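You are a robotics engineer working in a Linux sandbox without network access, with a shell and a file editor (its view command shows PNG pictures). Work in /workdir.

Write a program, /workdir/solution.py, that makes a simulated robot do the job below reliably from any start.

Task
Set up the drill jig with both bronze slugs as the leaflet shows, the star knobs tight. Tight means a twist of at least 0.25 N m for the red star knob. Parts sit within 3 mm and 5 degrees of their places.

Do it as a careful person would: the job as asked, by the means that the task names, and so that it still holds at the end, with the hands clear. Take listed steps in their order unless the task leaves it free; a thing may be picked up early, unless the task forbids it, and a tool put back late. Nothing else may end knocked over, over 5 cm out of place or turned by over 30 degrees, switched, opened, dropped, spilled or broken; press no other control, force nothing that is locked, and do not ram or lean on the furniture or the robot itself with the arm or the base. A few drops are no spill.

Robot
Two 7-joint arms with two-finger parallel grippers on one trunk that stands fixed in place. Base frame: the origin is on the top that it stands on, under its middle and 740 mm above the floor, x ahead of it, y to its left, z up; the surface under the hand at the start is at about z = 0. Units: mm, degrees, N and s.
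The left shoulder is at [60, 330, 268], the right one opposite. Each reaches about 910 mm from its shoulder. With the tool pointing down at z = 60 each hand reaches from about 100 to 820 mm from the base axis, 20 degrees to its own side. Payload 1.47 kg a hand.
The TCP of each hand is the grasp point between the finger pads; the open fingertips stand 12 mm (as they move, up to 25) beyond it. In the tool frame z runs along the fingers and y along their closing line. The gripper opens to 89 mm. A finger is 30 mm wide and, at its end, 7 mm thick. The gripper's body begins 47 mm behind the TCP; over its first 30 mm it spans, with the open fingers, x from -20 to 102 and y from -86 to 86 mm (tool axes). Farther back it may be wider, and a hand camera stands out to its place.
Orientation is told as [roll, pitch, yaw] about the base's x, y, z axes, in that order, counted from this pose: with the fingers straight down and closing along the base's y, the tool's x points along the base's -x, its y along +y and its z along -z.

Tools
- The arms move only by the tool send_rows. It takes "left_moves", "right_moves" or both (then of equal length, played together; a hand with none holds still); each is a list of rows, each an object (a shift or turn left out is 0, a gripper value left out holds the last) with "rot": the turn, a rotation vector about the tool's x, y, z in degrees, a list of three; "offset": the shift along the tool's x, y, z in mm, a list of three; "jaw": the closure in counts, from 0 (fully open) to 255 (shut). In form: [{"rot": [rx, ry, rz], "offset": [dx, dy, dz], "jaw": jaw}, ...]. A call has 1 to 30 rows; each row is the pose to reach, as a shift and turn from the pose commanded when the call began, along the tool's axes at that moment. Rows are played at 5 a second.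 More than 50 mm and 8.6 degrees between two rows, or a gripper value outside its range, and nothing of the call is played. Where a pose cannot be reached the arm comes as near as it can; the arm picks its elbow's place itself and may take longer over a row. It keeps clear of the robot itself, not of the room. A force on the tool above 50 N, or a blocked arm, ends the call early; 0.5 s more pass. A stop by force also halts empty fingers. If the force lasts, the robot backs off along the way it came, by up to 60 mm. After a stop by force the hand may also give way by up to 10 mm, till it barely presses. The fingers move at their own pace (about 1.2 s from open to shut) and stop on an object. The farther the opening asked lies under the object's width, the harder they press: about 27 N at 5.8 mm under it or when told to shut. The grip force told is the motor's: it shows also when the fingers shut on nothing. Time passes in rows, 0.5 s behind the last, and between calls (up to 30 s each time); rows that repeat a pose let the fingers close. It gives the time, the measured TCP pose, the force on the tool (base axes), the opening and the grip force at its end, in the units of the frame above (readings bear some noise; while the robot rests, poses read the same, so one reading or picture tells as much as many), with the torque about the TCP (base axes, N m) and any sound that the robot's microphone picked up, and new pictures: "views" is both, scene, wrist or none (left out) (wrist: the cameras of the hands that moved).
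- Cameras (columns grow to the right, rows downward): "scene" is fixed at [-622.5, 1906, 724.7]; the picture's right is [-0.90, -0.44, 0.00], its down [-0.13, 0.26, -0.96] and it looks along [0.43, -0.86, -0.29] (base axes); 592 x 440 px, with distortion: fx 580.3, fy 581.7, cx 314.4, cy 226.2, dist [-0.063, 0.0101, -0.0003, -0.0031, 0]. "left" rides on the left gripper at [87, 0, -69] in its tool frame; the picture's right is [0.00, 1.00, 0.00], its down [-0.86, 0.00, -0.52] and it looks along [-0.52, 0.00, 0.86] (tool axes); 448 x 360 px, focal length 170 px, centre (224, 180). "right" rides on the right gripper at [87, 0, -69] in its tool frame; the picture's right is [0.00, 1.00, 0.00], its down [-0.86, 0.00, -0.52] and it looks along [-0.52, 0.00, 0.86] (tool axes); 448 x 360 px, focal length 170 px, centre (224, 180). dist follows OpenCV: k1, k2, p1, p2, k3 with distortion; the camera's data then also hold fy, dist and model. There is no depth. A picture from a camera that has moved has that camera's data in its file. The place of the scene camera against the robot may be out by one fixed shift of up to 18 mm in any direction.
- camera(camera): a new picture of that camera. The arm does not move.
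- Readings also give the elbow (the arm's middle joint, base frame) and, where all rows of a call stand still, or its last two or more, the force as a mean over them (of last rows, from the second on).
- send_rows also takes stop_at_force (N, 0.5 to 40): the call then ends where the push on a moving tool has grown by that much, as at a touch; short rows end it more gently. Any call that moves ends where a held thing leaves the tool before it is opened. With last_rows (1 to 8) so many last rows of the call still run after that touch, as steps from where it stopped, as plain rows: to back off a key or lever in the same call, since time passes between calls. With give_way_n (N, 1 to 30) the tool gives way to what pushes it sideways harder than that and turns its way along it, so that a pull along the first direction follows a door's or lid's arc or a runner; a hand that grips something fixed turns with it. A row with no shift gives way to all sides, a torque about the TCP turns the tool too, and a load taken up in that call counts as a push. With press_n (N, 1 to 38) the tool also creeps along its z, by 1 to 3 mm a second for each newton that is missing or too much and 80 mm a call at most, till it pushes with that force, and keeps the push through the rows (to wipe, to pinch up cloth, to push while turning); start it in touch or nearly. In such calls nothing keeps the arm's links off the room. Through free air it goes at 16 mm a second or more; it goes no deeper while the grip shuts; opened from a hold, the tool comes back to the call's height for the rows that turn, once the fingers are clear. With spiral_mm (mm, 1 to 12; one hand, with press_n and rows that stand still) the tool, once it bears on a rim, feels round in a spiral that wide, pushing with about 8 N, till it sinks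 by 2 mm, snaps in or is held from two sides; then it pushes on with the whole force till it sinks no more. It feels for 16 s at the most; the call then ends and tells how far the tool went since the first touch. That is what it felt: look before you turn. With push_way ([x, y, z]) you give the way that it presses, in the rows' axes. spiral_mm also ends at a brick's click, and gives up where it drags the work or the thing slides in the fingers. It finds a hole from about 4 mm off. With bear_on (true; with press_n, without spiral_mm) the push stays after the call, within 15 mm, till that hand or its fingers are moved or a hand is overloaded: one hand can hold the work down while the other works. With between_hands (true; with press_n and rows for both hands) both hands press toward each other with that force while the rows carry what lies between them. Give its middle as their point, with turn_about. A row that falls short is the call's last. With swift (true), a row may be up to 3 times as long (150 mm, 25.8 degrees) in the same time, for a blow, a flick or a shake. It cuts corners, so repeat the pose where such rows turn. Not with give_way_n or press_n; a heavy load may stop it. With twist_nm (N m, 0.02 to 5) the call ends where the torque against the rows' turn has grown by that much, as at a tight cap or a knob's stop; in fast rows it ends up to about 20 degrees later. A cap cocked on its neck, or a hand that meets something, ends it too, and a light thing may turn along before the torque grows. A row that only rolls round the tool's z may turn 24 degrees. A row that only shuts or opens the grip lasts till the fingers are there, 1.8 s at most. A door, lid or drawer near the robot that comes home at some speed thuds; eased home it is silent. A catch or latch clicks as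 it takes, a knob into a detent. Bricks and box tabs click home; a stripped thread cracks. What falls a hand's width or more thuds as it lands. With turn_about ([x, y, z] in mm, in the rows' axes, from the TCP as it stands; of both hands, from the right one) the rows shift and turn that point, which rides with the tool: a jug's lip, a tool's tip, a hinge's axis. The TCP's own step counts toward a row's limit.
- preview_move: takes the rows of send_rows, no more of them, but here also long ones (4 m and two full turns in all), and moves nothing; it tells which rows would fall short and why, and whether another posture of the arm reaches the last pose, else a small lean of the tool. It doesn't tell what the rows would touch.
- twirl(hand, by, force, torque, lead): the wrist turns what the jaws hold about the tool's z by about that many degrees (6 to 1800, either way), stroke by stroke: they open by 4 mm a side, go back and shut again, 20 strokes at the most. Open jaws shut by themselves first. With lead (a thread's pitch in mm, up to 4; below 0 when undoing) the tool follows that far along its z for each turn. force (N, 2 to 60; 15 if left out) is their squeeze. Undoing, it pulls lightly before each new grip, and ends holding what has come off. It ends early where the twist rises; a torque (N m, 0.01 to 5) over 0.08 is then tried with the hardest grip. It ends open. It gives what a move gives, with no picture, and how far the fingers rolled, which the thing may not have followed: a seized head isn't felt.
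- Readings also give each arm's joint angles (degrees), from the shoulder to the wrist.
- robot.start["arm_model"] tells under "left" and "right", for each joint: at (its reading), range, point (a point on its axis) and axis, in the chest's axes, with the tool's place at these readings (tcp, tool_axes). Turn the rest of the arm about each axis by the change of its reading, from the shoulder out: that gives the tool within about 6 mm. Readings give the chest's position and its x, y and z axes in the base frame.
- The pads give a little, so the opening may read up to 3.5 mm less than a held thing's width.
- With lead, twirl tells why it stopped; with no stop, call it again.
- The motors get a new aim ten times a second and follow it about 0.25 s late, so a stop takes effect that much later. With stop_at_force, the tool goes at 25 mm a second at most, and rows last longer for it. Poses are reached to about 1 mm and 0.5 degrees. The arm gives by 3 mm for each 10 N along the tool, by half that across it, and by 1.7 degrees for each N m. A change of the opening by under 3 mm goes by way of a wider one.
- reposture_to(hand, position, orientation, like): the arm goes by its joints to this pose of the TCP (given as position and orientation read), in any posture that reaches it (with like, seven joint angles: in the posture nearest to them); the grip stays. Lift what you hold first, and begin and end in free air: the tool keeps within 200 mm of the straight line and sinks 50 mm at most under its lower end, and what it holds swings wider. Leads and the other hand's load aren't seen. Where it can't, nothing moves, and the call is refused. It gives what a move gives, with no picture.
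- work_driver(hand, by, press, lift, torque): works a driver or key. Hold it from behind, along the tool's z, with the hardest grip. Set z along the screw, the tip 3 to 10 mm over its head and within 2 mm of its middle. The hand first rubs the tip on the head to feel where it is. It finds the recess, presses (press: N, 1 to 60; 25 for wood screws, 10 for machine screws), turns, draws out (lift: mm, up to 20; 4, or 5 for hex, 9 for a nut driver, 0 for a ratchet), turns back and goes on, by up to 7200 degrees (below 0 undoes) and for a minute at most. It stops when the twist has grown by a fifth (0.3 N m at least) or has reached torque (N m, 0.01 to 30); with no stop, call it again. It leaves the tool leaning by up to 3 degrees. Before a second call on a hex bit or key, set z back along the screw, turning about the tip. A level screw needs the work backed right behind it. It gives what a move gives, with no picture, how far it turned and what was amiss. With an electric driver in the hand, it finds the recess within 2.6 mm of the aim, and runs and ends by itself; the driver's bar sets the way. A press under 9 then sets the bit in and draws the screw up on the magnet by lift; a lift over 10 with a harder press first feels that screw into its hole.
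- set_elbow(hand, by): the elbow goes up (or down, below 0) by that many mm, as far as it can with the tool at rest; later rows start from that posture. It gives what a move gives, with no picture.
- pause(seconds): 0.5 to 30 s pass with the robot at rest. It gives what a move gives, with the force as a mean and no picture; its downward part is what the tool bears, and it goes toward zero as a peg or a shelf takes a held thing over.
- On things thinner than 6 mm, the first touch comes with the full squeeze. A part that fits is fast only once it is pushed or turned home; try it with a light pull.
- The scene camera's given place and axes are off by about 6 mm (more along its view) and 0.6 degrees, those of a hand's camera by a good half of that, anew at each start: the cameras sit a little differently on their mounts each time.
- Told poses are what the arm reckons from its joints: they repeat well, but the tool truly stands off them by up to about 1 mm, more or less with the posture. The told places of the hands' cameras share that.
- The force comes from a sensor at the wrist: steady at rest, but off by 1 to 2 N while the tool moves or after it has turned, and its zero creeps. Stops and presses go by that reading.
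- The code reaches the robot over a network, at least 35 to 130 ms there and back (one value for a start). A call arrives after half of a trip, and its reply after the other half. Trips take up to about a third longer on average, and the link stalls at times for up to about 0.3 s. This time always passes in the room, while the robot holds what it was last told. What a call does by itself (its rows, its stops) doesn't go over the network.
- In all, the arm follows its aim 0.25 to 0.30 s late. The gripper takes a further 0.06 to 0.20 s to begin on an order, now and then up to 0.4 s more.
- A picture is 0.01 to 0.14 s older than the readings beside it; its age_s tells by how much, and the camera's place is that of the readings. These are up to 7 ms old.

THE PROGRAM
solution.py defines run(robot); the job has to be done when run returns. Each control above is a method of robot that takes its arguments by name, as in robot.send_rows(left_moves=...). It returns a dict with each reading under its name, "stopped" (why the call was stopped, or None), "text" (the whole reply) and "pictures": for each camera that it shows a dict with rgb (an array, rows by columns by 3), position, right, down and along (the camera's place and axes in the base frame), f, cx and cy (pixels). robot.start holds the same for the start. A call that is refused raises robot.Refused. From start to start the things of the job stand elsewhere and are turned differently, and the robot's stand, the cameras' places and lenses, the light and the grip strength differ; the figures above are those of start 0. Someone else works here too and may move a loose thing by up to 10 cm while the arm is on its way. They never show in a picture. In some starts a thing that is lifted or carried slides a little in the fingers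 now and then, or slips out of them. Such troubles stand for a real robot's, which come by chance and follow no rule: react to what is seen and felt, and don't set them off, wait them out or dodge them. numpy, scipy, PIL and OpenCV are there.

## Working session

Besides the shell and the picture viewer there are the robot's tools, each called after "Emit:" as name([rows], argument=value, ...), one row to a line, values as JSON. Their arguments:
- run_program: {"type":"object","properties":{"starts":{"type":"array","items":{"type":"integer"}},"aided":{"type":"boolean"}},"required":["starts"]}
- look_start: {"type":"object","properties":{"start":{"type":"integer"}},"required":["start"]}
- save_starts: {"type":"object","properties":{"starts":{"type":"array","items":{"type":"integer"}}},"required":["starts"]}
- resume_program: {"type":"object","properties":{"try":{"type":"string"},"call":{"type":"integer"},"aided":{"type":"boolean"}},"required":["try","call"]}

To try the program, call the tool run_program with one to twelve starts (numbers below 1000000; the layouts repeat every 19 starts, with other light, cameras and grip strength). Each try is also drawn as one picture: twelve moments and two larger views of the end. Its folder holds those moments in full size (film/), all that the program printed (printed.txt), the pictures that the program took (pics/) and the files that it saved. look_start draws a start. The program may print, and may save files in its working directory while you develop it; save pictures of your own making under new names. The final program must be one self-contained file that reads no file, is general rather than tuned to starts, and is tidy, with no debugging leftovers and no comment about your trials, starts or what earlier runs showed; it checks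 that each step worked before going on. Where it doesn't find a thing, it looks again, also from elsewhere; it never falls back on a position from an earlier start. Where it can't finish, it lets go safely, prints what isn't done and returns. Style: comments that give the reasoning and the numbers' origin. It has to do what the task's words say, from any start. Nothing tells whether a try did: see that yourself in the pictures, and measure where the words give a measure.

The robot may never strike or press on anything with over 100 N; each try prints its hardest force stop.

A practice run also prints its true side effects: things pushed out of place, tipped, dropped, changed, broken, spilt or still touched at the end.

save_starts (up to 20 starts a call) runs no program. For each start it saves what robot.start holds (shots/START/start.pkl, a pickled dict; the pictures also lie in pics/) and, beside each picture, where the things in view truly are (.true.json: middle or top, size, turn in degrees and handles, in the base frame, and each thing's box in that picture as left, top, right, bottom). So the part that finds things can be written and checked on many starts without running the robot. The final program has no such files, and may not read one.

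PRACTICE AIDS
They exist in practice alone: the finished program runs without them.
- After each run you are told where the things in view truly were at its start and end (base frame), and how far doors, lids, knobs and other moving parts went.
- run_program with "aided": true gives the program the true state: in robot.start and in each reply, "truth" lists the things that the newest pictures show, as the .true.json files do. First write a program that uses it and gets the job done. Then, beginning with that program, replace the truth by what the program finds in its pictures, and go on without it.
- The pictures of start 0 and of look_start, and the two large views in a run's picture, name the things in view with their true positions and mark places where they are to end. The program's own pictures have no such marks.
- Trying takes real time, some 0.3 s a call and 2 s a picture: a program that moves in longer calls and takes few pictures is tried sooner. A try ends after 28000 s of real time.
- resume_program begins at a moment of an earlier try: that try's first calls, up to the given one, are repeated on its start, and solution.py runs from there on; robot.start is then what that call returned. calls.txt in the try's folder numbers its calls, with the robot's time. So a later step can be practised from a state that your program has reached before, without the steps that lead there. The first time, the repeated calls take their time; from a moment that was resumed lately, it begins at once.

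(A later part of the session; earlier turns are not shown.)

Emit:
run_program(starts=[0], aided=true)

```text
start 0: the program ran to its end; ended at 17 s after 21 calls; force stops 0; side effects: none; picture: runs/003_start0/film.png
truly, at the start (base frame, mm): white seat ring middle [470.0, 205.0, 19.0], turned -90.0 degrees; bronze slug middle [260.0, 373.0, 26.0], turned 111.0 degrees; rest pillar middle [160.0, -67.0, 31.0], turned -48.0 degrees; blue jig leaf middle [263.0, 108.0, 14.0], turned 55.0 degrees; black drill guide middle [156.0, 346.0, 11.0], turned -37.0 degrees; thick washer middle [255.0, 205.0, 18.0], turned -90.0 degrees; white seat ring middle [280.0, -1.0, 19.0], turned -134.0 degrees; bronze slug middle [254.0, -302.0, 26.0], turned -147.0 degrees; blue jig leaf middle [478.0, -283.0, 14.0], turned -108.0 degrees; thick washer middle [255.0, -145.0, 18.0], turned -90.0 degrees; red star knob middle [333.0, 358.0, 20.0], turned -7.0 degrees; red star knob middle [466.0, -160.0, 20.0], turned -155.0 degrees; jig base middle [410.0, 30.0, 51.0], turned -90.0 degrees; jig kit board middle [370.0, 30.0, 10.0], turned -90.0 degrees; drill jig leaflet middle [638.0, 30.0, 133.0], turned -90.0 degrees
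truly, at the end (base frame, mm): white seat ring middle [470.0, 205.0, 19.0], turned -90.0 degrees; bronze slug middle [260.0, 373.0, 26.0], turned 111.0 degrees; rest pillar middle [160.0, -67.0, 31.0], turned -48.0 degrees; blue jig leaf middle [263.0, 108.0, 14.0], turned 55.0 degrees; black drill guide middle [156.0, 346.0, 11.0], turned -37.0 degrees; thick washer middle [255.0, 205.0, 18.0], turned -90.0 degrees; white seat ring middle [280.0, -1.0, 19.0], turned -134.0 degrees; bronze slug middle [254.0, -302.0, 26.0], turned -147.0 degrees; blue jig leaf middle [478.0, -283.0, 14.0], turned -108.0 degrees; thick washer middle [255.0, -145.0, 18.0], turned -90.0 degrees; red star knob middle [333.0, 358.0, 20.0], turned -7.0 degrees; red star knob middle [466.0, -160.0, 20.0], turned -155.0 degrees; jig base middle [410.0, 30.0, 51.0], turned -90.0 degrees; drill jig leaflet middle [638.0, 30.0, 133.0], turned -90.0 degrees; jig kit board middle [370.0, 30.0, 10.0], turned -90.0 degrees; blue t-shirt middle [549.0, 567.0, 50.0], its own corners (two of the hem, then the upper outer ends) [[506.0, 468.0, 6.0], [525.0, 500.0, 5.0], [589.0, 470.0, 35.0], [574.0, 470.0, 8.0]], the middle of its top edge [571.0, 625.0, 82.0], 13% lying open
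, 0.0], [0.0, 0.0, 1.0]]
pic 6 ['stopped', 'text', 'taken', 'truth', 'pictures']
time_s: 14.7
left_position: [350.6, 448.7, 329.6]
left_orientation: [0.0, -0.1, 0.0]
left_force: [-0.5, -0.2, 0.0]
left_torque: [0.02, -0.08, 0.0]
left_gripper_width: 88.8
left_gripper_force: 0.1
left_joint angles: [62.7, -65.5, -45.0, 125.3, -42.2, 106.5, -154.3]
left_elbow: [-22.0, 569.9, 423.1]
right_position: [449.8, 30.7, 160.8]
right_orientation: [0.2, -0.2, 0.0]
right_force: [0.0, 0.3, 0.0]
right_torque: [-0.04, -0.01, 0.0]
right_gripper_width: 88.8
right_gripper_force: 0.0
right_joint angles: [31.3, 15.5, 12.5, 109.2, -4.0, 55.4, -134.5]
right_elbow: [162.9, -254.0, 537.0]
right joints allow a turn about the tool's z of: [320.0, -40.0]
chest position: [0.1, -0.1, 268.0]
chest axes: [[1.0, 0.0, 0.0], [0.0, 1.0, 0.0], [0.0, 0.0, 1.0]]
pic 7 ['stopped', 'text', 'taken', 'truth', 'pictures']
time_s: 15.7
left_position: [350.6, 448.7, 329.6]
left_orientation: [-0.1, -0.1, 0.0]
left_force: [-0.1, -0.1, 0.3]
left_torque: [0.02, 0.0, 0.0]
left_gripper_width: 88.8
left_gripper_force: 0.1
left_joint angles: [62.7, -65.5, -45.0, 125.2, -42.1, 106.5, -154.3]
left_elbow: [-22.0, 569.9, 423.1]
right_position: [400.4, 29.6, 129.8]
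right_orientation: [-0.1, 0.2, 0.0]
right_force: [0.1, 0.1, -0.1]
right_torque: [-0.01, 0.01, 0.0]
right_gripper_width: 88.8
right_gripper_force: 0.1
right_joint angles: [32.9, 12.1, 14.2, 119.4, -3.8, 49.1, -130.7]
right_elbow: [146.1, -258.8, 544.2]
right joints allow a turn about the tool's z of: [310.0, -50.0]
chest position: [0.1, -0.1, 268.0]
chest axes: [[1.0, 0.0, 0.0], [0.0, 1.0, 0.0], [0.0, 0.0, 1.0]]
pic 8 ['stopped', 'text', 'taken', 'truth', 'pictures']
time_s: 17.2
left_position: [350.6, 448.7, 329.6]
left_orientation: [0.0, -0.1, 0.0]
left_force: [-0.2, 0.2, 0.3]
left_torque: [-0.03, -0.02, 0.0]
left_gripper_width: 88.8
left_gripper_force: 0.1
left_joint angles: [62.7, -65.4, -45.0, 125.3, -42.2, 106.5, -154.3]
left_elbow: [-22.2, 570.1, 423.8]
right_position: [480.4, 30.3, 150.0]
right_orientation: [0.0, 24.9, 0.1]
right_force: [1.0, 0.2, -0.7]
right_torque: [-0.02, 0.17, 0.01]
right_gripper_width: 88.8
right_gripper_force: 0.0
right_joint angles: [26.3, 38.2, 12.0, 76.2, 7.3, 86.5, -144.8]
right_elbow: [254.1, -222.0, 466.0]
right joints allow a turn about the tool's z of: [340.0, -60.0]
chest position: [0.1, -0.1, 268.0]
chest axes: [[1.0, 0.0, 0.0], [0.0, 1.0, 0.0], [0.0, 0.0, 1.0]]
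pic 9 ['stopped', 'text', 'taken', 'truth', 'pictures']
```

```bash
cd /workdir; ls -R runs/003_start0 | head -60; cat runs/003_start0/calls.txt; head -c 3000 runs/003_start0/printed.txt; python3 -c "
import pickle,cv2,numpy as np
s=pickle.load(open('runs/003_start0/shots.pkl','rb'))
a=[cv2.resize(p['rgb'][::-1,::-1],None,fx=2.2,fy=2.2,interpolation=cv2.INTER_CUBIC) for p in s]
cv2.imwrite('v/a.png',np.vstack([np.hstack(a[0:2]),np.hstack(a[2:4])])[:,:,::-1])
cv2.imwrite('v/b.png',np.vstack([np.hstack(a[4:6]),np.hstack(a[6:8])])[:,:,::-1])
cv2.imwrite('v/c.png',np.hstack(a[8:10])[:,:,::-1])
"
```

```text
runs/003_start0:
calls.txt
film
film.png
pics
printed.txt
shots.pkl
solution.py

runs/003_start0/film:
00_0s.png
01_0s.png
02_6s.png
03_6s.png
04_6s.png
05_11s.png
06_11s.png
07_17s.png
08_17s.png
09_17s.png
10_17s.png
11_17s.png

runs/003_start0/pics:
000_left.json
000_left.png
000_right.json
000_right.png
000_scene.json
000_scene.png
003_right.json
003_right.png
006_right.json
006_right.png
008_right.json
008_right.png
010_right.json
010_right.png
012_right.json
012_right.png
015_right.json
015_right.png
017_right.json
017_right.png
019_right.json
019_right.png
021_right.json
021_right.png
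024_right.json
024_right.png
1 2.5 s send_rows
2 4.3 s send_rows
3 4.3 s camera
4 5.5 s send_rows
5 5.6 s camera
6 7.2 s send_rows
7 7.2 s camera
8 8.4 s send_rows
9 8.4 s camera
10 10.2 s send_rows
11 10.2 s camera
12 11.3 s send_rows
13 11.4 s camera
14 13.1 s send_rows
15 13.2 s camera
16 14.7 s send_rows
17 14.8 s camera
18 15.7 s send_rows
19 15.8 s camera
20 17.2 s send_rows
21 17.2 s camera
[{'name': 'white seat ring', 'centre': [470.0, 205.0, 19.0], 'size': [42.0, 42.0, 22.0], 'yaw': -90.0, 'tilt': 0, 'foot_top_z': [8.0, 30.0]}, {'name': 'bronze slug', 'centre': [260.0, 373.0, 26.0], 'size': [30.0, 30.0, 36.0], 'yaw': 111.0, 'tilt': 0, 'foot_top_z': [8.0, 44.0]}, {'name': 'rest pillar', 'centre': [160.0, -67.0, 31.0], 'size': [18.0, 18.0, 62.0], 'yaw': -48.0, 'tilt': 0, 'foot_top_z': [0.0, 62.0]}, {'name': 'blue jig leaf', 'centre': [263.0, 108.0, 14.0], 'size': [28.0, 110.0, 12.0], 'yaw': 55.0, 'tilt': 0, 'foot_top_z': [8.0, 20.0]}, {'name': 'black drill guide', 'centre': [156.0, 346.0, 11.0], 'size': [22.0, 22.0, 22.0], 'yaw': -37.0, 'tilt': 180, 'foot_top_z': [0.0, 22.0]}, {'name': 'thick washer', 'centre': [255.0, 205.0, 18.0], 'size': [24.0, 24.0, 5.0], 'yaw': -90.0, 'tilt': 0, 'foot_top_z': [15.0, 20.0]}, {'name': 'white seat ring', 'centre': [280.0, -1.0, 19.0], 'size': [42.0, 42.0, 22.0], 'yaw': -134.0, 'tilt': 0, 'foot_top_z': [8.0, 30.0]}, {'name': 'bronze slug', 'centre': [254.0, -302.0, 26.0], 'size': [30.0, 30.0, 36.0], 'yaw': -147.0, 'tilt': 0, 'foot_top_z': [8.0, 44.0]}, {'name': 'blue jig leaf', 'centre': [478.0, -283.0, 14.0], 'size': [28.0, 110.0, 12.0], 'yaw': -108.0, 'tilt': 0, 'foot_top_z': [8.0, 20.0]}, {'name': 'thick washer', 'centre': [255.0, -145.0, 18.0], 'size': [24.0, 24.0, 5.0], 'yaw': -90.0, 'tilt': 0, 'foot_top_z': [15.0, 20.0]}, {'name':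 'red star knob', 'centre': [333.0, 358.0, 20.0], 'size': [37.0, 32.0, 23.0], 'yaw': -7.0, 'tilt': 0, 'foot_top_z': [8.0, 31.0]}, {'name': 'red star knob', 'centre': [466.0, -160.0, 20.0], 'size': [37.0, 32.0, 23.0], 'yaw': -155.0, 'tilt': 0, 'foot_top_z': [8.0, 31.0]}, {'name': 'jig base', 'centre': [410.0, 30.0, 51.0], 'size': [200.0, 130.0, 85.0], 'yaw': -90.0, 'tilt': 0, 'foot_top_z': [8.0, 93.0]}, {'name': 'jig kit board', 'centre': [370.0, 30.0, 10.0], 'size': [800.0, 320.0, 20.0], 'yaw': -90.0, 'tilt': 0, 'foot_top_z': [0.0, 20.0]}, {'name': 'drill jig leaflet', 'centre': [638.0, 30.0, 133.0], 'size': [420.0, 193.0, 265.0], 'yaw': -90.0, 'tilt': 0, 'foot_top_z': [0.0, 265.0]}]
time_s: 2.5
left_position: [349.8, 449.8, 329.8]
left_orientation: [-0.1, -0.1, 0.0]
left_force: [-0.4, 0.1, -0.1]
left_torque: [-0.03, -0.05, 0.0]
left_gripper_width: 88.8
left_gripper_force: 0.2
left_joint angles: [62.7, -65.6, -45.0, 125.2, -42.2, 106.6, -154.4]
left_elbow: [-23.1, 570.0, 422.8]
right_position: [386.5, -63.2, 300.9]
right_orientation: [0.0, 0.0, 0.0]
right_force: [0.1, -0.1, -0.2]
right_torque: [0.01, 0.0, 0.0]
right_gripper_width: 88.8
right_gripper_force: 0.1
right_joint angles: [37.7, -11.2, 1.4, 116.9, 0.3, 74.3, -141.0]
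right_elbow: [54.9, -332.1, 566.1]
left joints allow a turn about the tool's z of: [60.0, -360.0]
chest position: [0.1, -0.1, 268.0]
chest axes: [[1.0, 0.0, 0.0], [0.0, 1.0, 0.0], [0.0, 0.0, 1.0]]
time_s: 4.3
left_position: [349.8, 449.7, 329.8]
left_orientation: [0.0, -0.1, 0.0]
left_force: [-0.5, 0.2, 0.2]
left_torque: [-0.03, -0.08, 0.0]
left_g
```

View /workdir/runs/003_start0/film.png

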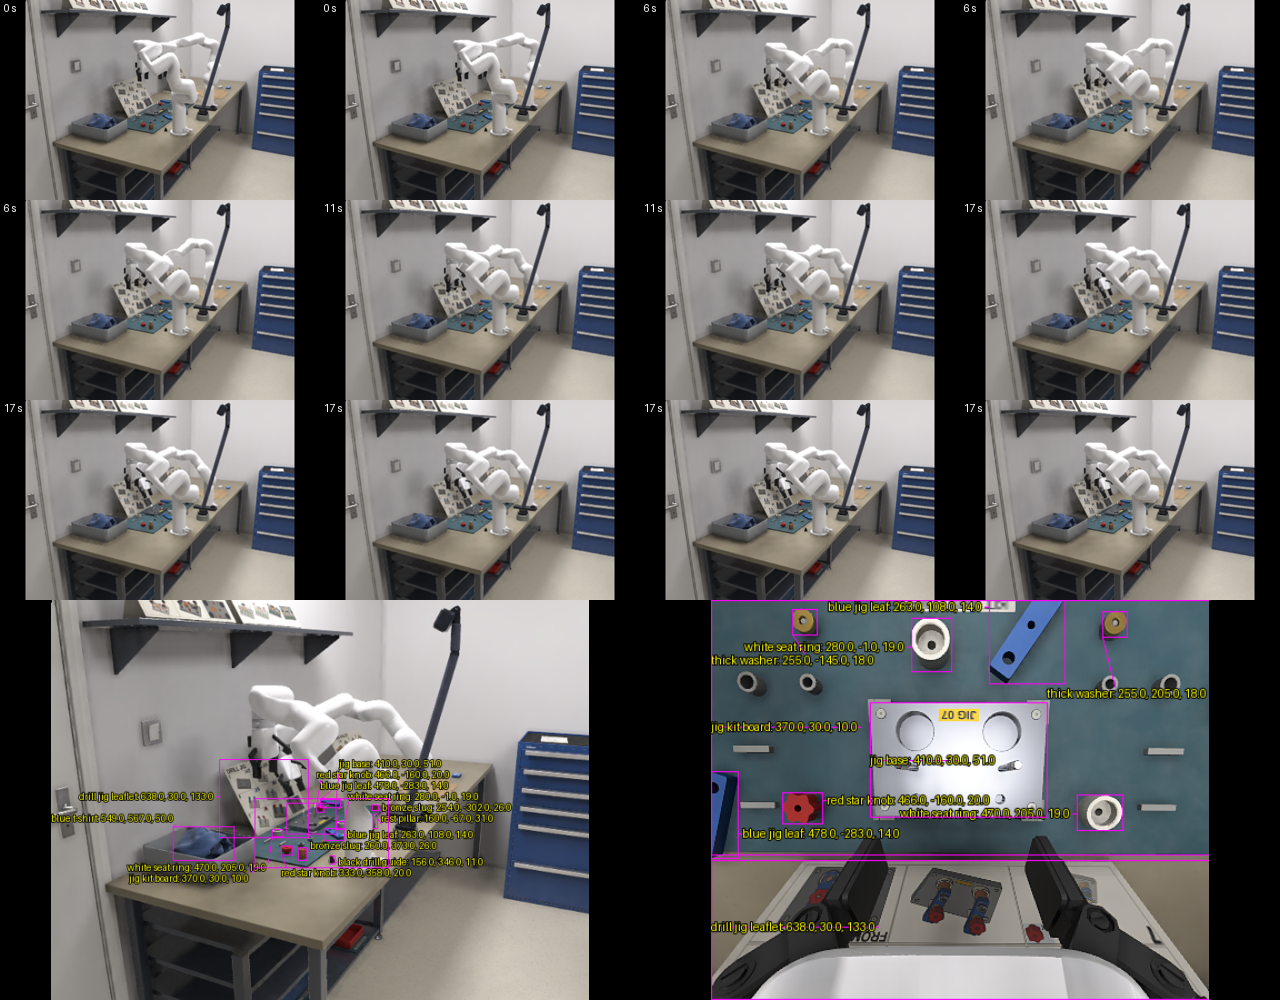

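View /workdir/v/a.png

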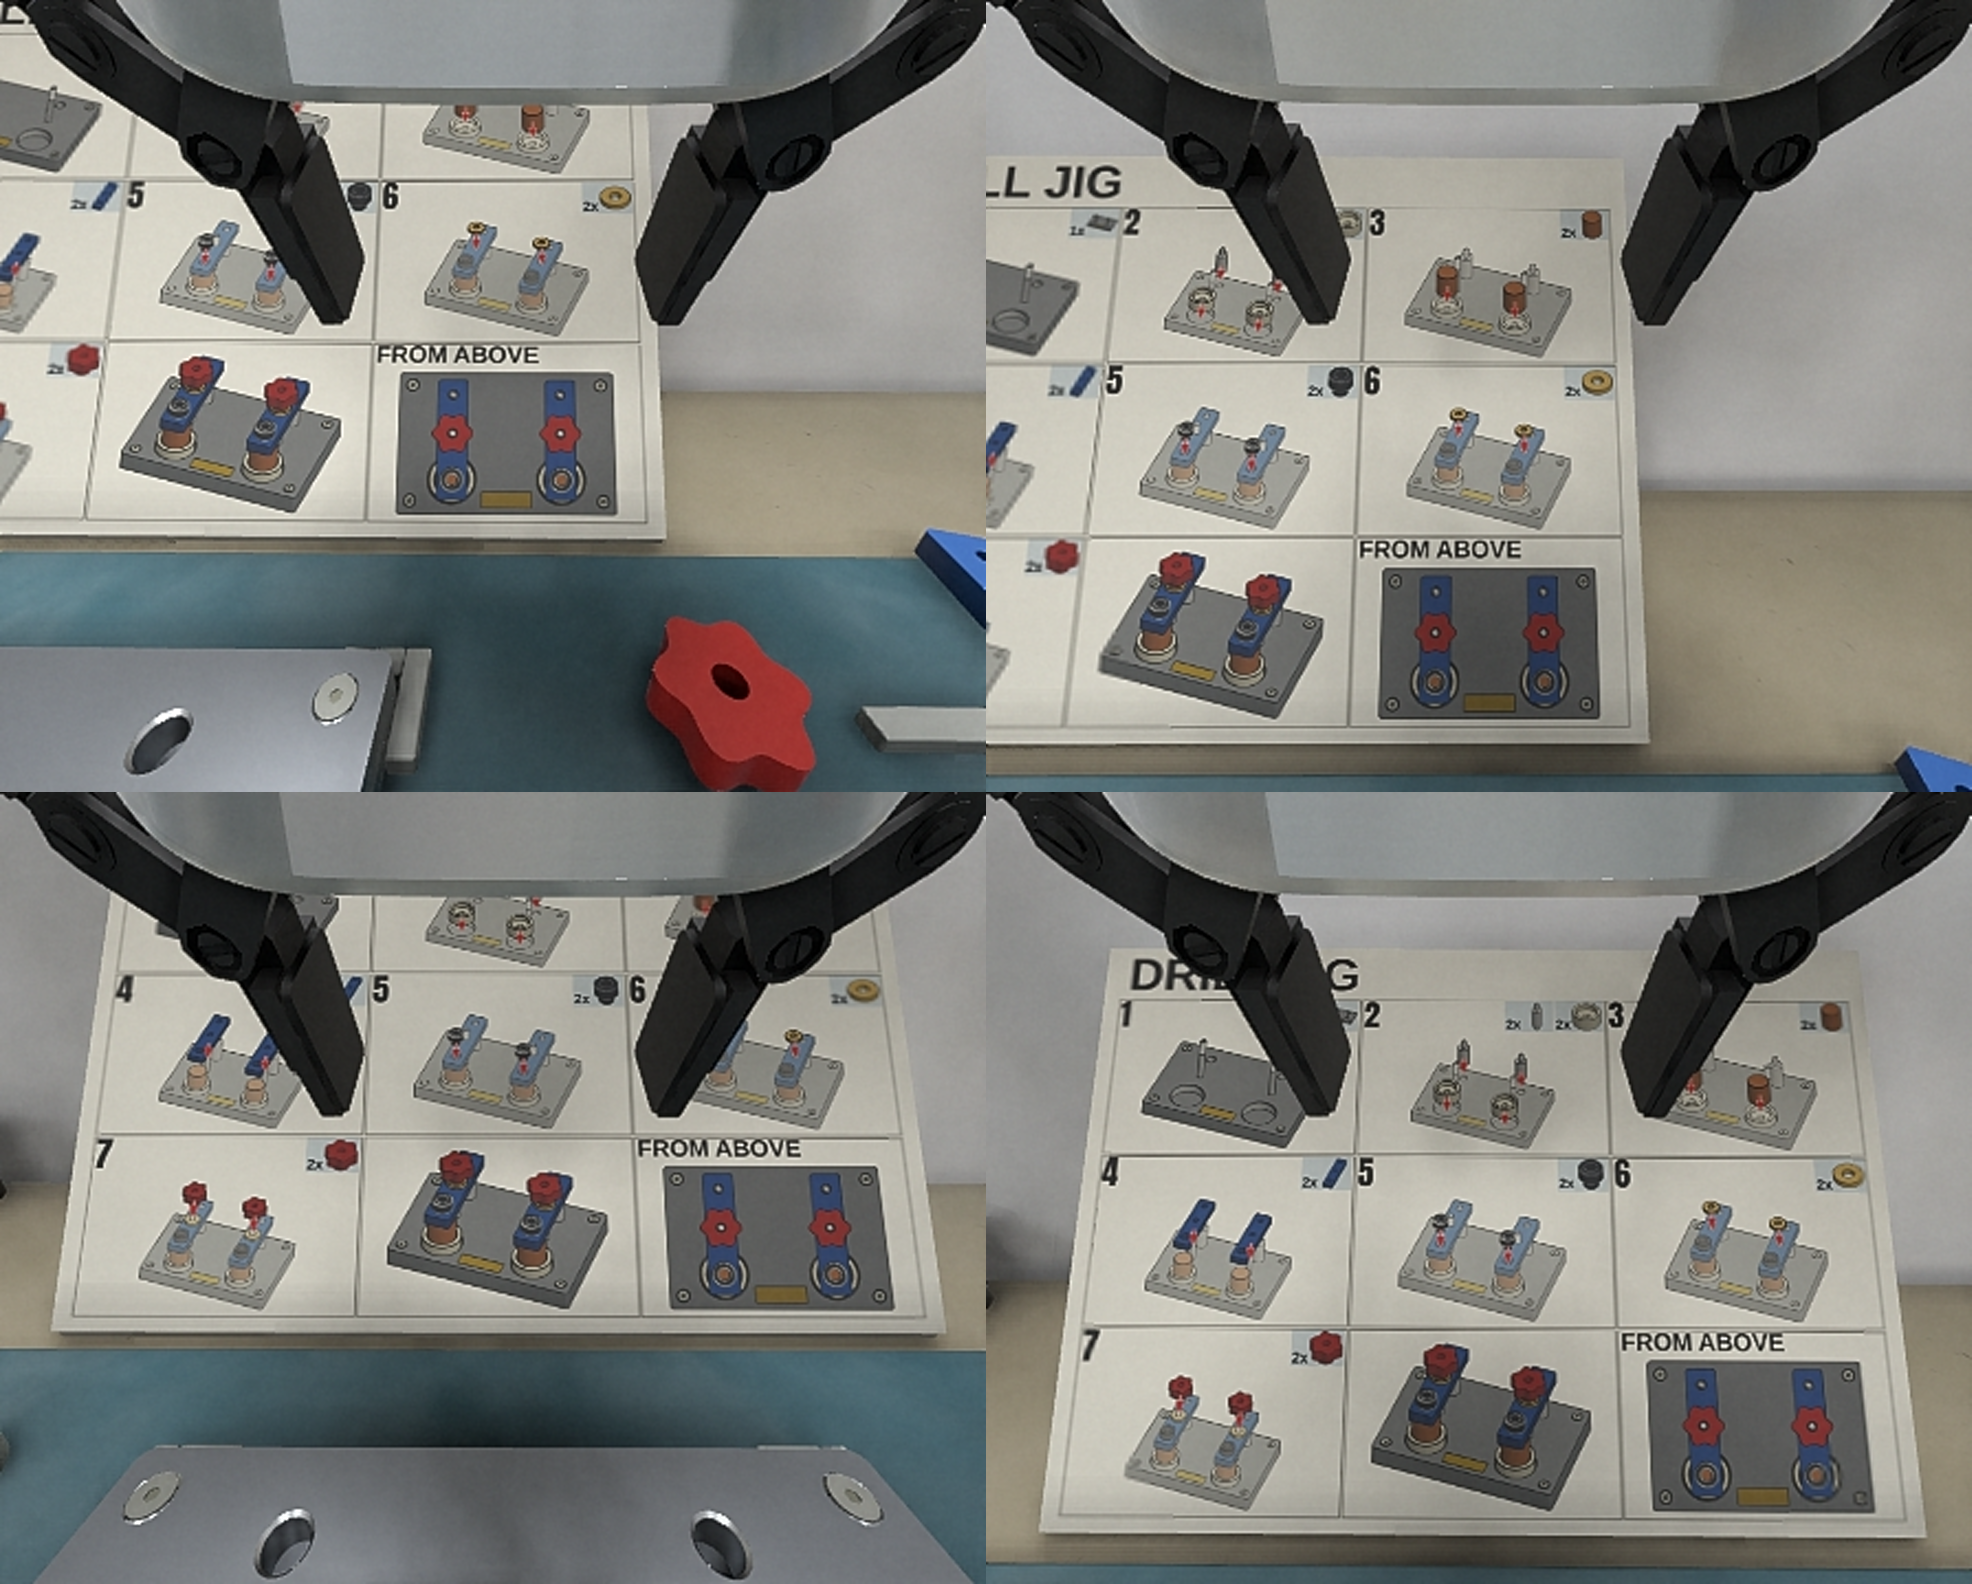

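View /workdir/v/c.png

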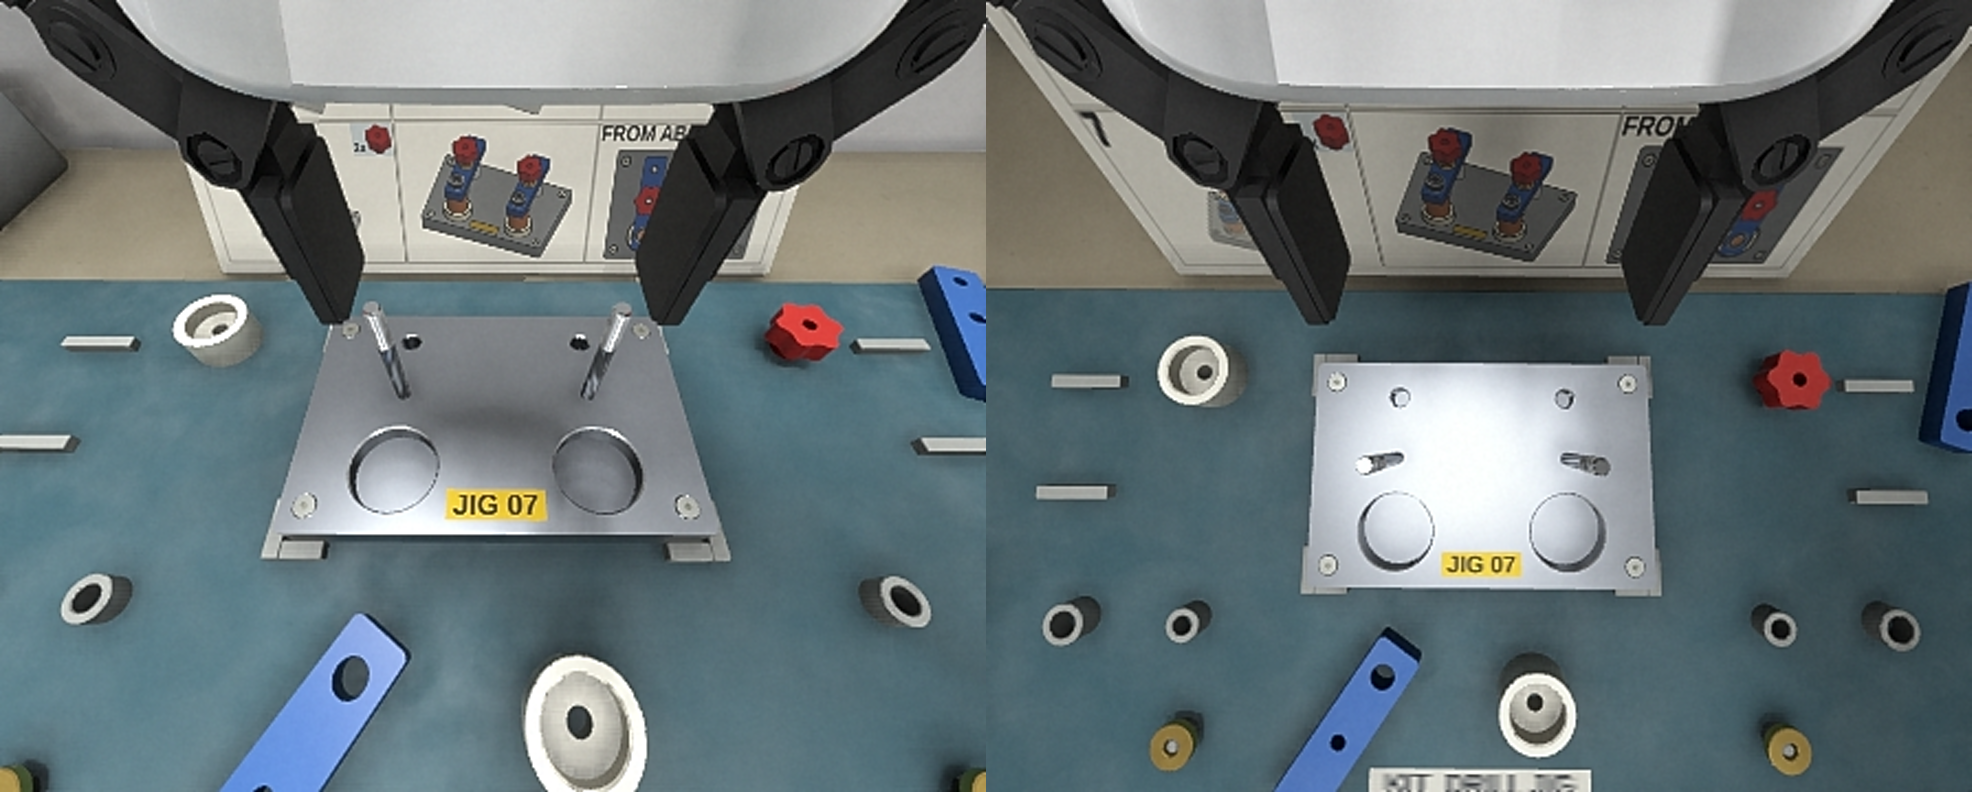

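```bash
cd /workdir; python3 - <<'EOF'
import json,cv2,numpy as np,pickle
# top-down rectified start views for every layout
def ortho(p,z,x0,x1,y0,y1,s):
    xs=np.arange(x1,x0,-1/s); ys=np.arange(y1,y0,-1/s)
    X,Y=np.meshgrid(xs,ys,indexing='ij')
    d=np.stack([X,Y,np.full_like(X,z)],-1)-p['position']
    w=d@p['along']; u=d@p['right']/w*p['f']+p['cx']; v=d@p['down']/w*p['f']+p['cy']
    return cv2.remap(p['rgb'],u.astype('f4'),v.astype('f4'),cv2.INTER_CUBIC)
for s in range(19):
    st=pickle.load(open(f'shots/{s}/start.pkl','rb'))
    print(s,st['left_position'],st['right_position'],st['chest position'],st['arm_model']['left']['point'][0],st['pictures']['left']['f'],st['pictures']['right']['f'], st['pictures']['scene']['position'],[k for k in st['pictures']['left'] if k not in ('rgb','position','right','down','along','f','cx','cy','age_s')])
ims=[]
for s in range(19):
    st=pickle.load(open(f'shots/{s}/start.pkl','rb'))
    im=st['pictures']['right']['rgb'][::-1,::-1].copy(); cv2.putText(im,str(s),(5,30),0,1,(255,0,0),2); ims.append(im)
ims.append(ims[0]*0)
cv2.imwrite('v/a.png',np.vstack([np.hstack(ims[i:i+4]) for i in range(0,20,4)])[:,:,::-1])
EOF
```

```text
0 [399.2, 234.9, 336.7] [386.5, -63.3, 300.9] [0.1, -0.1, 268.0] [60.0, 330.0, 0.0] 169.6 169.6 [-622.5 1906.   724.7] []
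1 [362.3, 288.8, 350.3] [383.7, -77.4, 343.3] [-0.1, -0.1, 268.0] [60.0, 330.0, 0.0] 169.6 169.6 [138.  818.  530.7] []
2 [368.7, 133.1, 312.4] [343.7, -187.2, 333.4] [-0.2, 0.1, 268.1] [60.0, 330.0, 0.0] 169.6 169.6 [  63.5  -31.4 1013.3] []
3 [368.7, 132.7, 356.2] [386.7, -252.8, 352.0] [-0.0, 0.1, 267.9] [60.0, 330.0, 0.0] 169.6 169.6 [  73.7 -937.3  449.4] []
4 [452.1, 99.6, 253.3] [390.8, -248.0, 274.9] [-0.1, -0.0, 268.0] [60.0, 330.0, 0.0] 169.6 169.6 [  74.6 -196.  1048.4] []
5 [360.1, 153.0, 316.4] [381.7, -87.6, 334.0] [-0.1, -0.1, 268.2] [60.0, 330.0, 0.0] 169.6 169.6 [  57.  -807.1  445.7] []
6 [368.4, 280.3, 324.7] [374.4, -116.0, 330.4] [-0.1, -0.0, 268.0] [60.0, 330.0, 0.0] 169.6 169.6 [  49.7 -776.2  477.9] []
7 [292.5, 655.3, 271.3] [446.6, -122.0, 274.5] [-0.1, 0.0, 267.9] [60.0, 330.0, 0.0] 169.6 169.6 [ -13.3 1079.1  375. ] []
8 [390.2, 31.0, 321.6] [361.8, -381.5, 348.7] [0.0, -0.1, 268.1] [60.0, 330.0, 0.0] 169.6 169.6 [  68.9  -22.1 1067.2] []
9 [419.3, 343.8, 300.1] [384.3, -74.5, 346.7] [-0.0, 0.1, 268.0] [60.0, 330.0, 0.0] 169.6 169.6 [-114.3 1090.8  616.4] []
10 [367.7, 281.0, 342.9] [378.9, -100.0, 348.2] [-0.1, -0.1, 268.2] [60.0, 330.0, 0.0] 169.6 169.6 [ 130.2 -754.7  413. ] []
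11 [370.8, 126.4, 349.9] [345.1, -184.3, 342.9] [0.0, -0.1, 267.9] [60.0, 330.0, 0.0] 169.6 169.6 [-65.7 277.3 867.6] []
12 [421.9, 309.8, 265.5] [389.2, -41.6, 309.1] [-0.1, -0.0, 268.0] [60.0, 330.0, 0.0] 169.6 169.6 [  16.1  -15.1 1020.4] []
13 [380.6, 91.6, 310.9] [392.2, -246.7, 325.2] [0.1, 0.0, 267.8] [60.0, 330.0, 0.0] 169.6 169.6 [ -152.2 -1081.8   611.3] []
14 [433.1, 162.8, 288.7] [373.8, -117.8, 339.6] [0.1, -0.1, 267.9] [60.0, 330.0, 0.0] 169.6 169.6 [ 93.7 676.9 640. ] []
15 [462.3, -18.4, 294.3] [68.5, -730.5, 328.2] [-0.0, 0.1, 267.9] [60.0, 330.0, 0.0] 169.6 169.6 [ -568.6 -1309.2   362.2] []
16 [356.4, 162.5, 333.7] [366.6, -137.2, 356.0] [-0.1, -0.0, 268.1] [60.0, 330.0, 0.0] 169.6 169.6 [ -20.4 -858.4  412.7] []
17 [363.1, 146.9, 341.1] [411.2, -212.3, 316.5] [-0.1, -0.1, 268.0] [60.0, 330.0, 0.0] 169.6 169.6 [138.9 879.3 384. ] []
18 [427.0, 178.7, 273.2] [364.6, -142.6, 328.2] [0.0, 0.0, 267.8] [60.0, 330.0, 0.0] 169.6 169.6 [  23.2  115.1 1002.2] []
```

View /workdir/v/a.png

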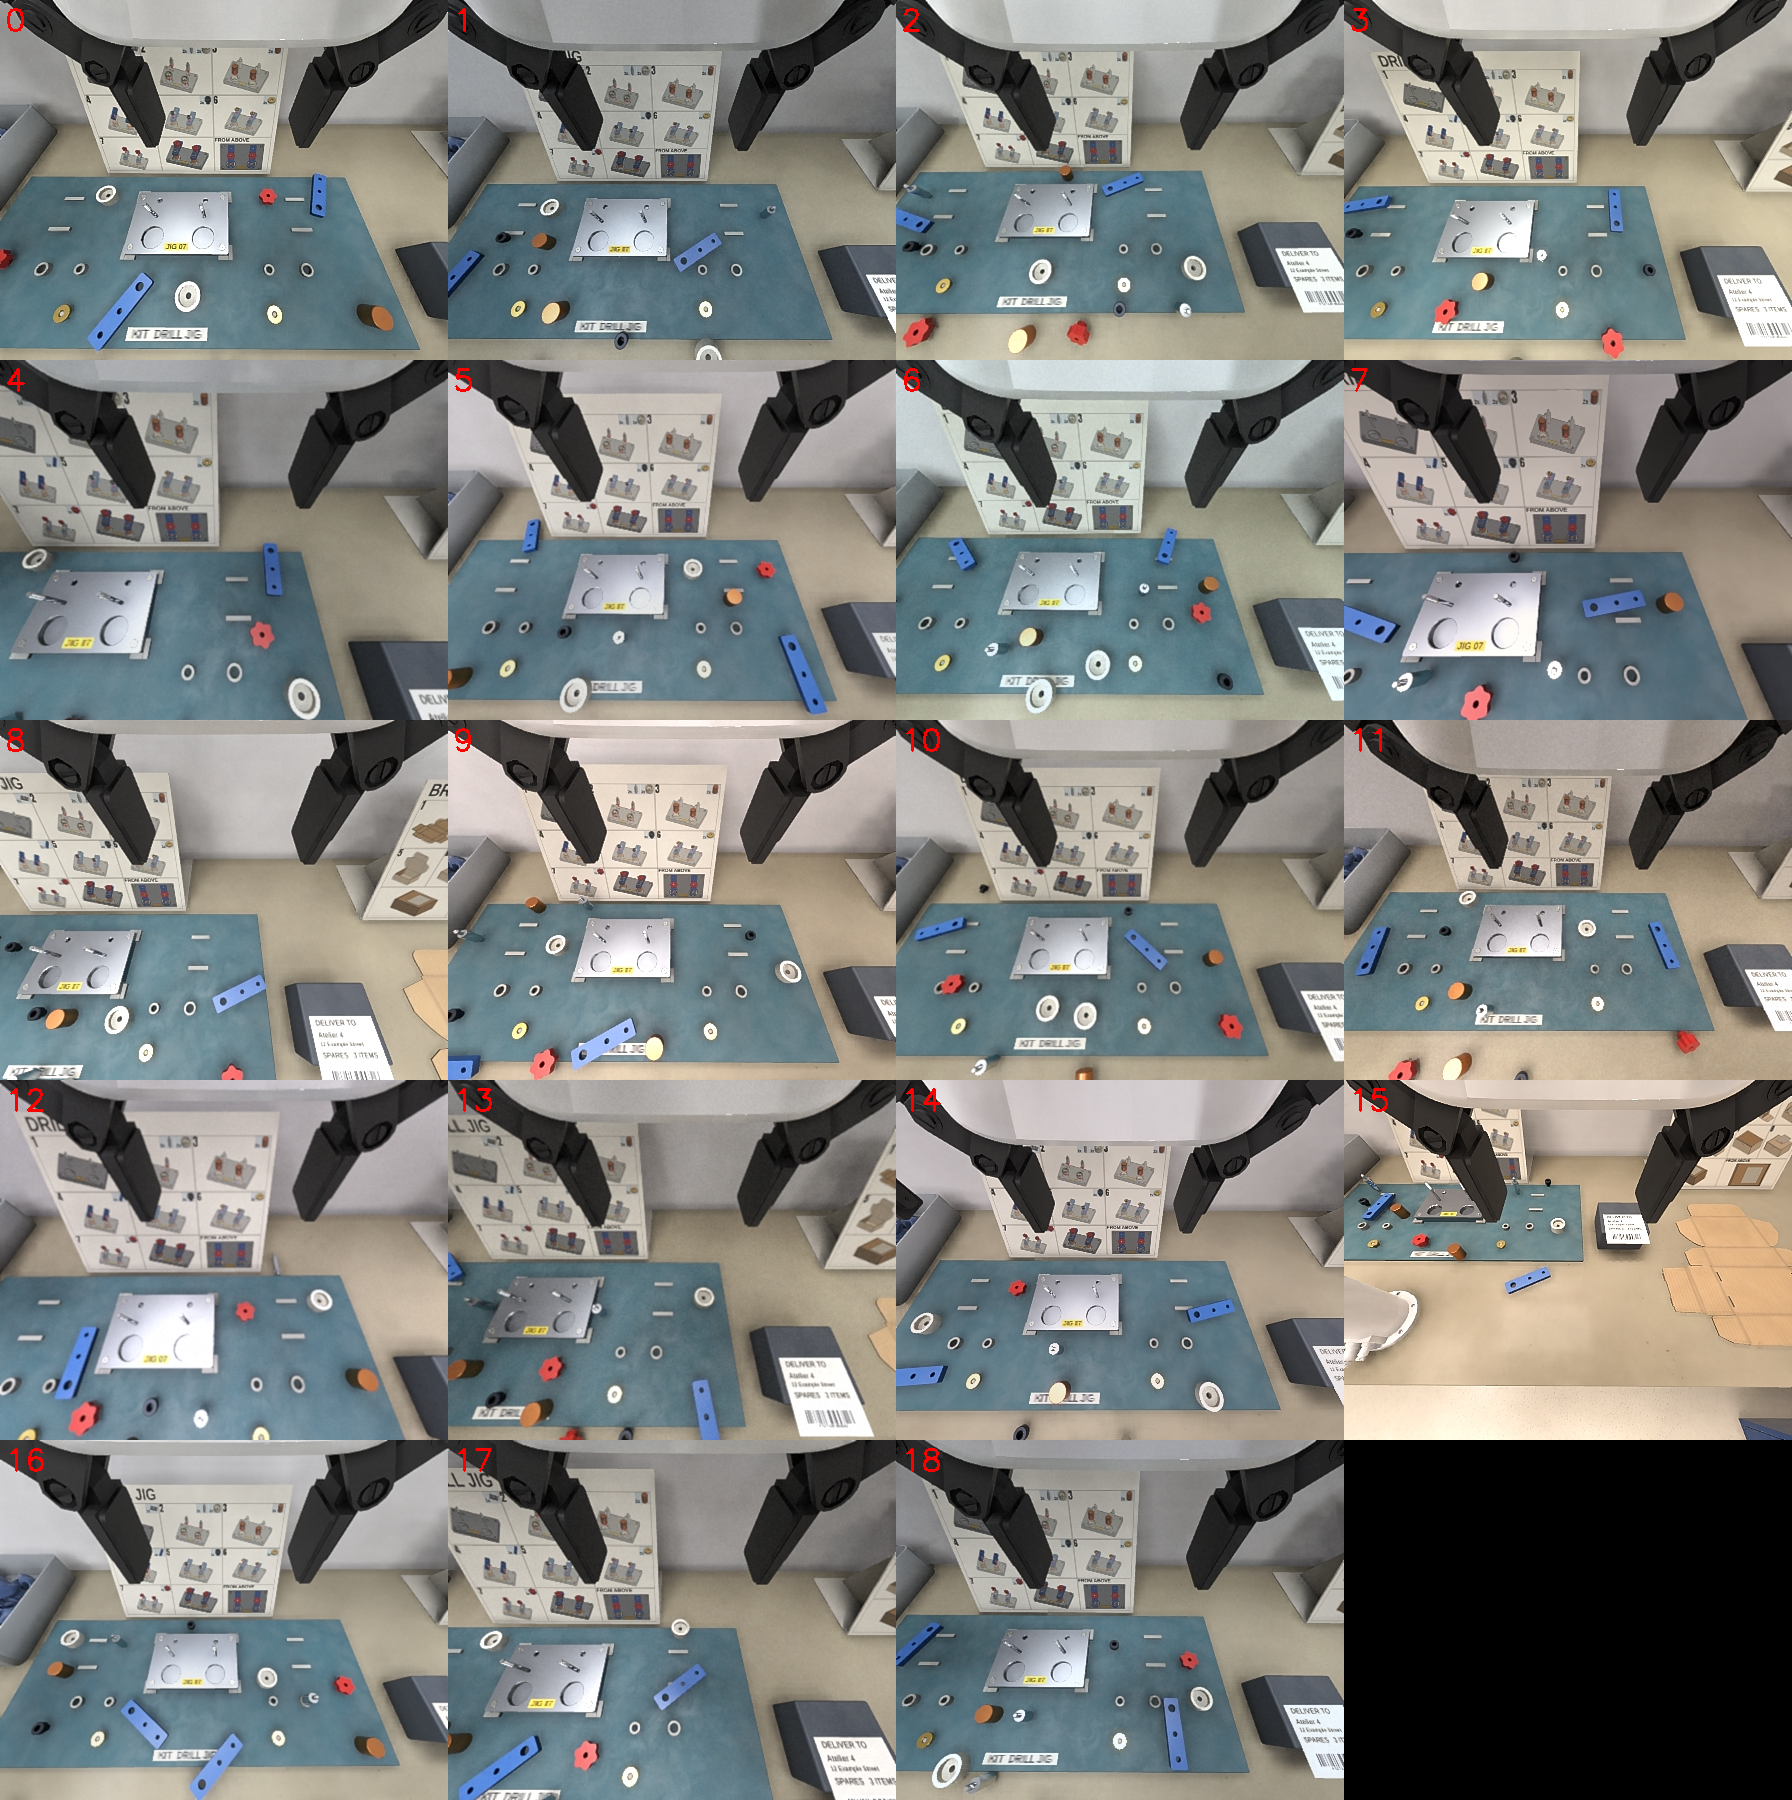

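```bash
cd /workdir; python3 -c "import torch" ; python3 -c "import sklearn"; python3 -c "import numba"; python3 -c "import matplotlib; print('mpl')"; which gcc; python3 --version; free -g | head -2
cat > dev/base.py <<'EOF'
import numpy as np, pickle
from scipy.spatial.transform import Rotation as Rot
R0=np.diag([-1.,1,-1])
def Rof(o): return Rot.from_euler('xyz',o,degrees=True).as_matrix()@R0
def Oof(R): return Rot.from_matrix(R@R0).as_euler('xyz',degrees=True)
CAMP=np.array([87.,0,-69]); CAMA=np.array([-0.5166,0,0.8562])
class A:
    def __init__(s,robot):
        s.r=robot; s.last=robot.start; s.shots=[]; s.cmd={h:s.pose(h) for h in ('left','right')}
    def pose(s,h): return np.array(s.last[h+'_position']),Rof(s.last[h+'_orientation'])
    def sync(s,h): s.cmd[h]=s.pose(h)
    def go(s,h,p,o,jaw=None,step=45,hold=0,say=False,**kw):
        p0,Ra=s.cmd[h]; Rb=Rof(o) if np.ndim(o)==1 else o
        d=Ra.T@(np.array(p)-p0); rv=Rot.from_matrix(Ra.T@Rb).as_rotvec(degrees=True)
        n=int(max(1,np.ceil(np.linalg.norm(d)/step),np.ceil(np.linalg.norm(rv)/8)))
        rows=[dict(offset=list(d*(i+1)/n),rot=list(rv*(i+1)/n)) for i in range(n)]
        rows+=[dict(rows[-1]) for i in range(hold)]
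        if jaw is not None:
            for r in rows: r['jaw']=jaw
        s.last=s.r.send_rows(**{h+'_moves':rows},**kw)
        s.cmd[h]=(np.array(p,float),Rb)
        if s.last['stopped']: s.sync(h)
        if say or s.last['stopped']: s.say(h,f'go {np.round(p,1)}')
        return s.last
    def say(s,h,tag=''):
        l=s.last
        extra=[x for x in l['text'].split('\n') if not x.startswith(('left','right','chest','time_s'))]
        print(tag,'t',l['time_s'],l[h+'_position'],l[h+'_orientation'],'F',l[h+'_force'],'T',l[h+'_torque'],'w',l[h+'_gripper_width'],l[h+'_gripper_force'],l['stopped'],extra)
    def look(s,h,target,dist,pitch,yaw,**kw):
        R=Rof([0,pitch,yaw]); cam=np.array(target)-dist*(R@CAMA)
        s.go(h,cam-R@CAMP,R,hold=1,**kw); return s.pic(h)
    def pic(s,h,tag=''):
        r=s.r.camera(camera=h); p=dict(r['pictures'][h]); p['hand']=h; p['truth']=r.get('truth'); p['tag']=tag; p['taken']=r.get('taken')
        p['state']={k:v for k,v in s.last.items() if k not in('pictures','text','truth')}
        s.shots.append(p); return p
    def save(s,n='shots.pkl'): pickle.dump(s.shots,open(n,'wb'))
EOF
cat dev/base.py > solution.py; cat >> solution.py <<'EOF'
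def run(robot):
    a=A(robot); h='right'
    a.go('left',[350,450,330],[0,0,0])
    a.go(h,[400,-50,200],[0,0,0],say=True)
    for i in range(2):
        a.last=robot.pause(seconds=0.5); a.say(h)
    for j in (0,50,100,130,160,190,220,255):
        a.go(h,[400,-50,200],[0,0,0],jaw=j,say=True); a.pic(h,f'jaw{j}')
    print(a.shots[-1]['taken'])
    print(robot.preview_move(right_moves=[dict(offset=[0,0,0],rot=[0,0,-100])])['text'])
    a.go(h,[400,-50,200],[0,0,0],jaw=0,say=True)
    # calibration round over the base
    for pitch,yaw,d in ((30,0,200),(0,0,200),(15,45,220),(15,90,220),(15,135,220),(10,180,220),(15,90,300),(-10,45,260),(15,-45,220),(15,-90,220),(15,-45,280),(-15,0,240)):
        a.look(h,[410,30,28],d,pitch,yaw,say=True)
    a.go(h,[300,-50,200],[0,0,0])
    for t in ([160,-67,31],[280,-1,19],[263,108,14],[255,-145,18],[466,-160,20],[254,-302,26]):
        for pitch,yaw,d in ((28,0,125),(-20,0,170)):
            a.look(h,t,d,pitch,yaw,say=True)
            p,R=a.cmd[h]; a.go(h,p+[0,0,40],R)
    a.go(h,[300,-250,300],[0,0,0])
    h='left'
    for pitch,yaw,d in ((28,-90,125),(-10,-90,160)):
        a.look(h,[200,346,11],d+30,pitch,yaw+90,say=True)
    a.save()
EOF
```

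```text
Python 3.13.15
               total        used        free      shared  buff/cache   available
Mem:               3           0           3           0           0           3Traceback (most recent call last):
  File "<string>", line 1, in <module>
    import torch
ModuleNotFoundError: No module named 'torch'
Traceback (most recent call last):
  File "<string>", line 1, in <module>
    import sklearn
ModuleNotFoundError: No module named 'sklearn'
Traceback (most recent call last):
  File "<string>", line 1, in <module>
    import numba
ModuleNotFoundError: No module named 'numba'
Traceback (most recent call last):
  File "<string>", line 1, in <module>
    import matplotlib; print('mpl')
    ^^^^^^^^^^^^^^^^^
ModuleNotFoundError: No module named 'matplotlib'
which: no gcc in (/usr/local/sbin:/usr/local/bin:/usr/sbin:/usr/bin:/sbin:/bin)
```

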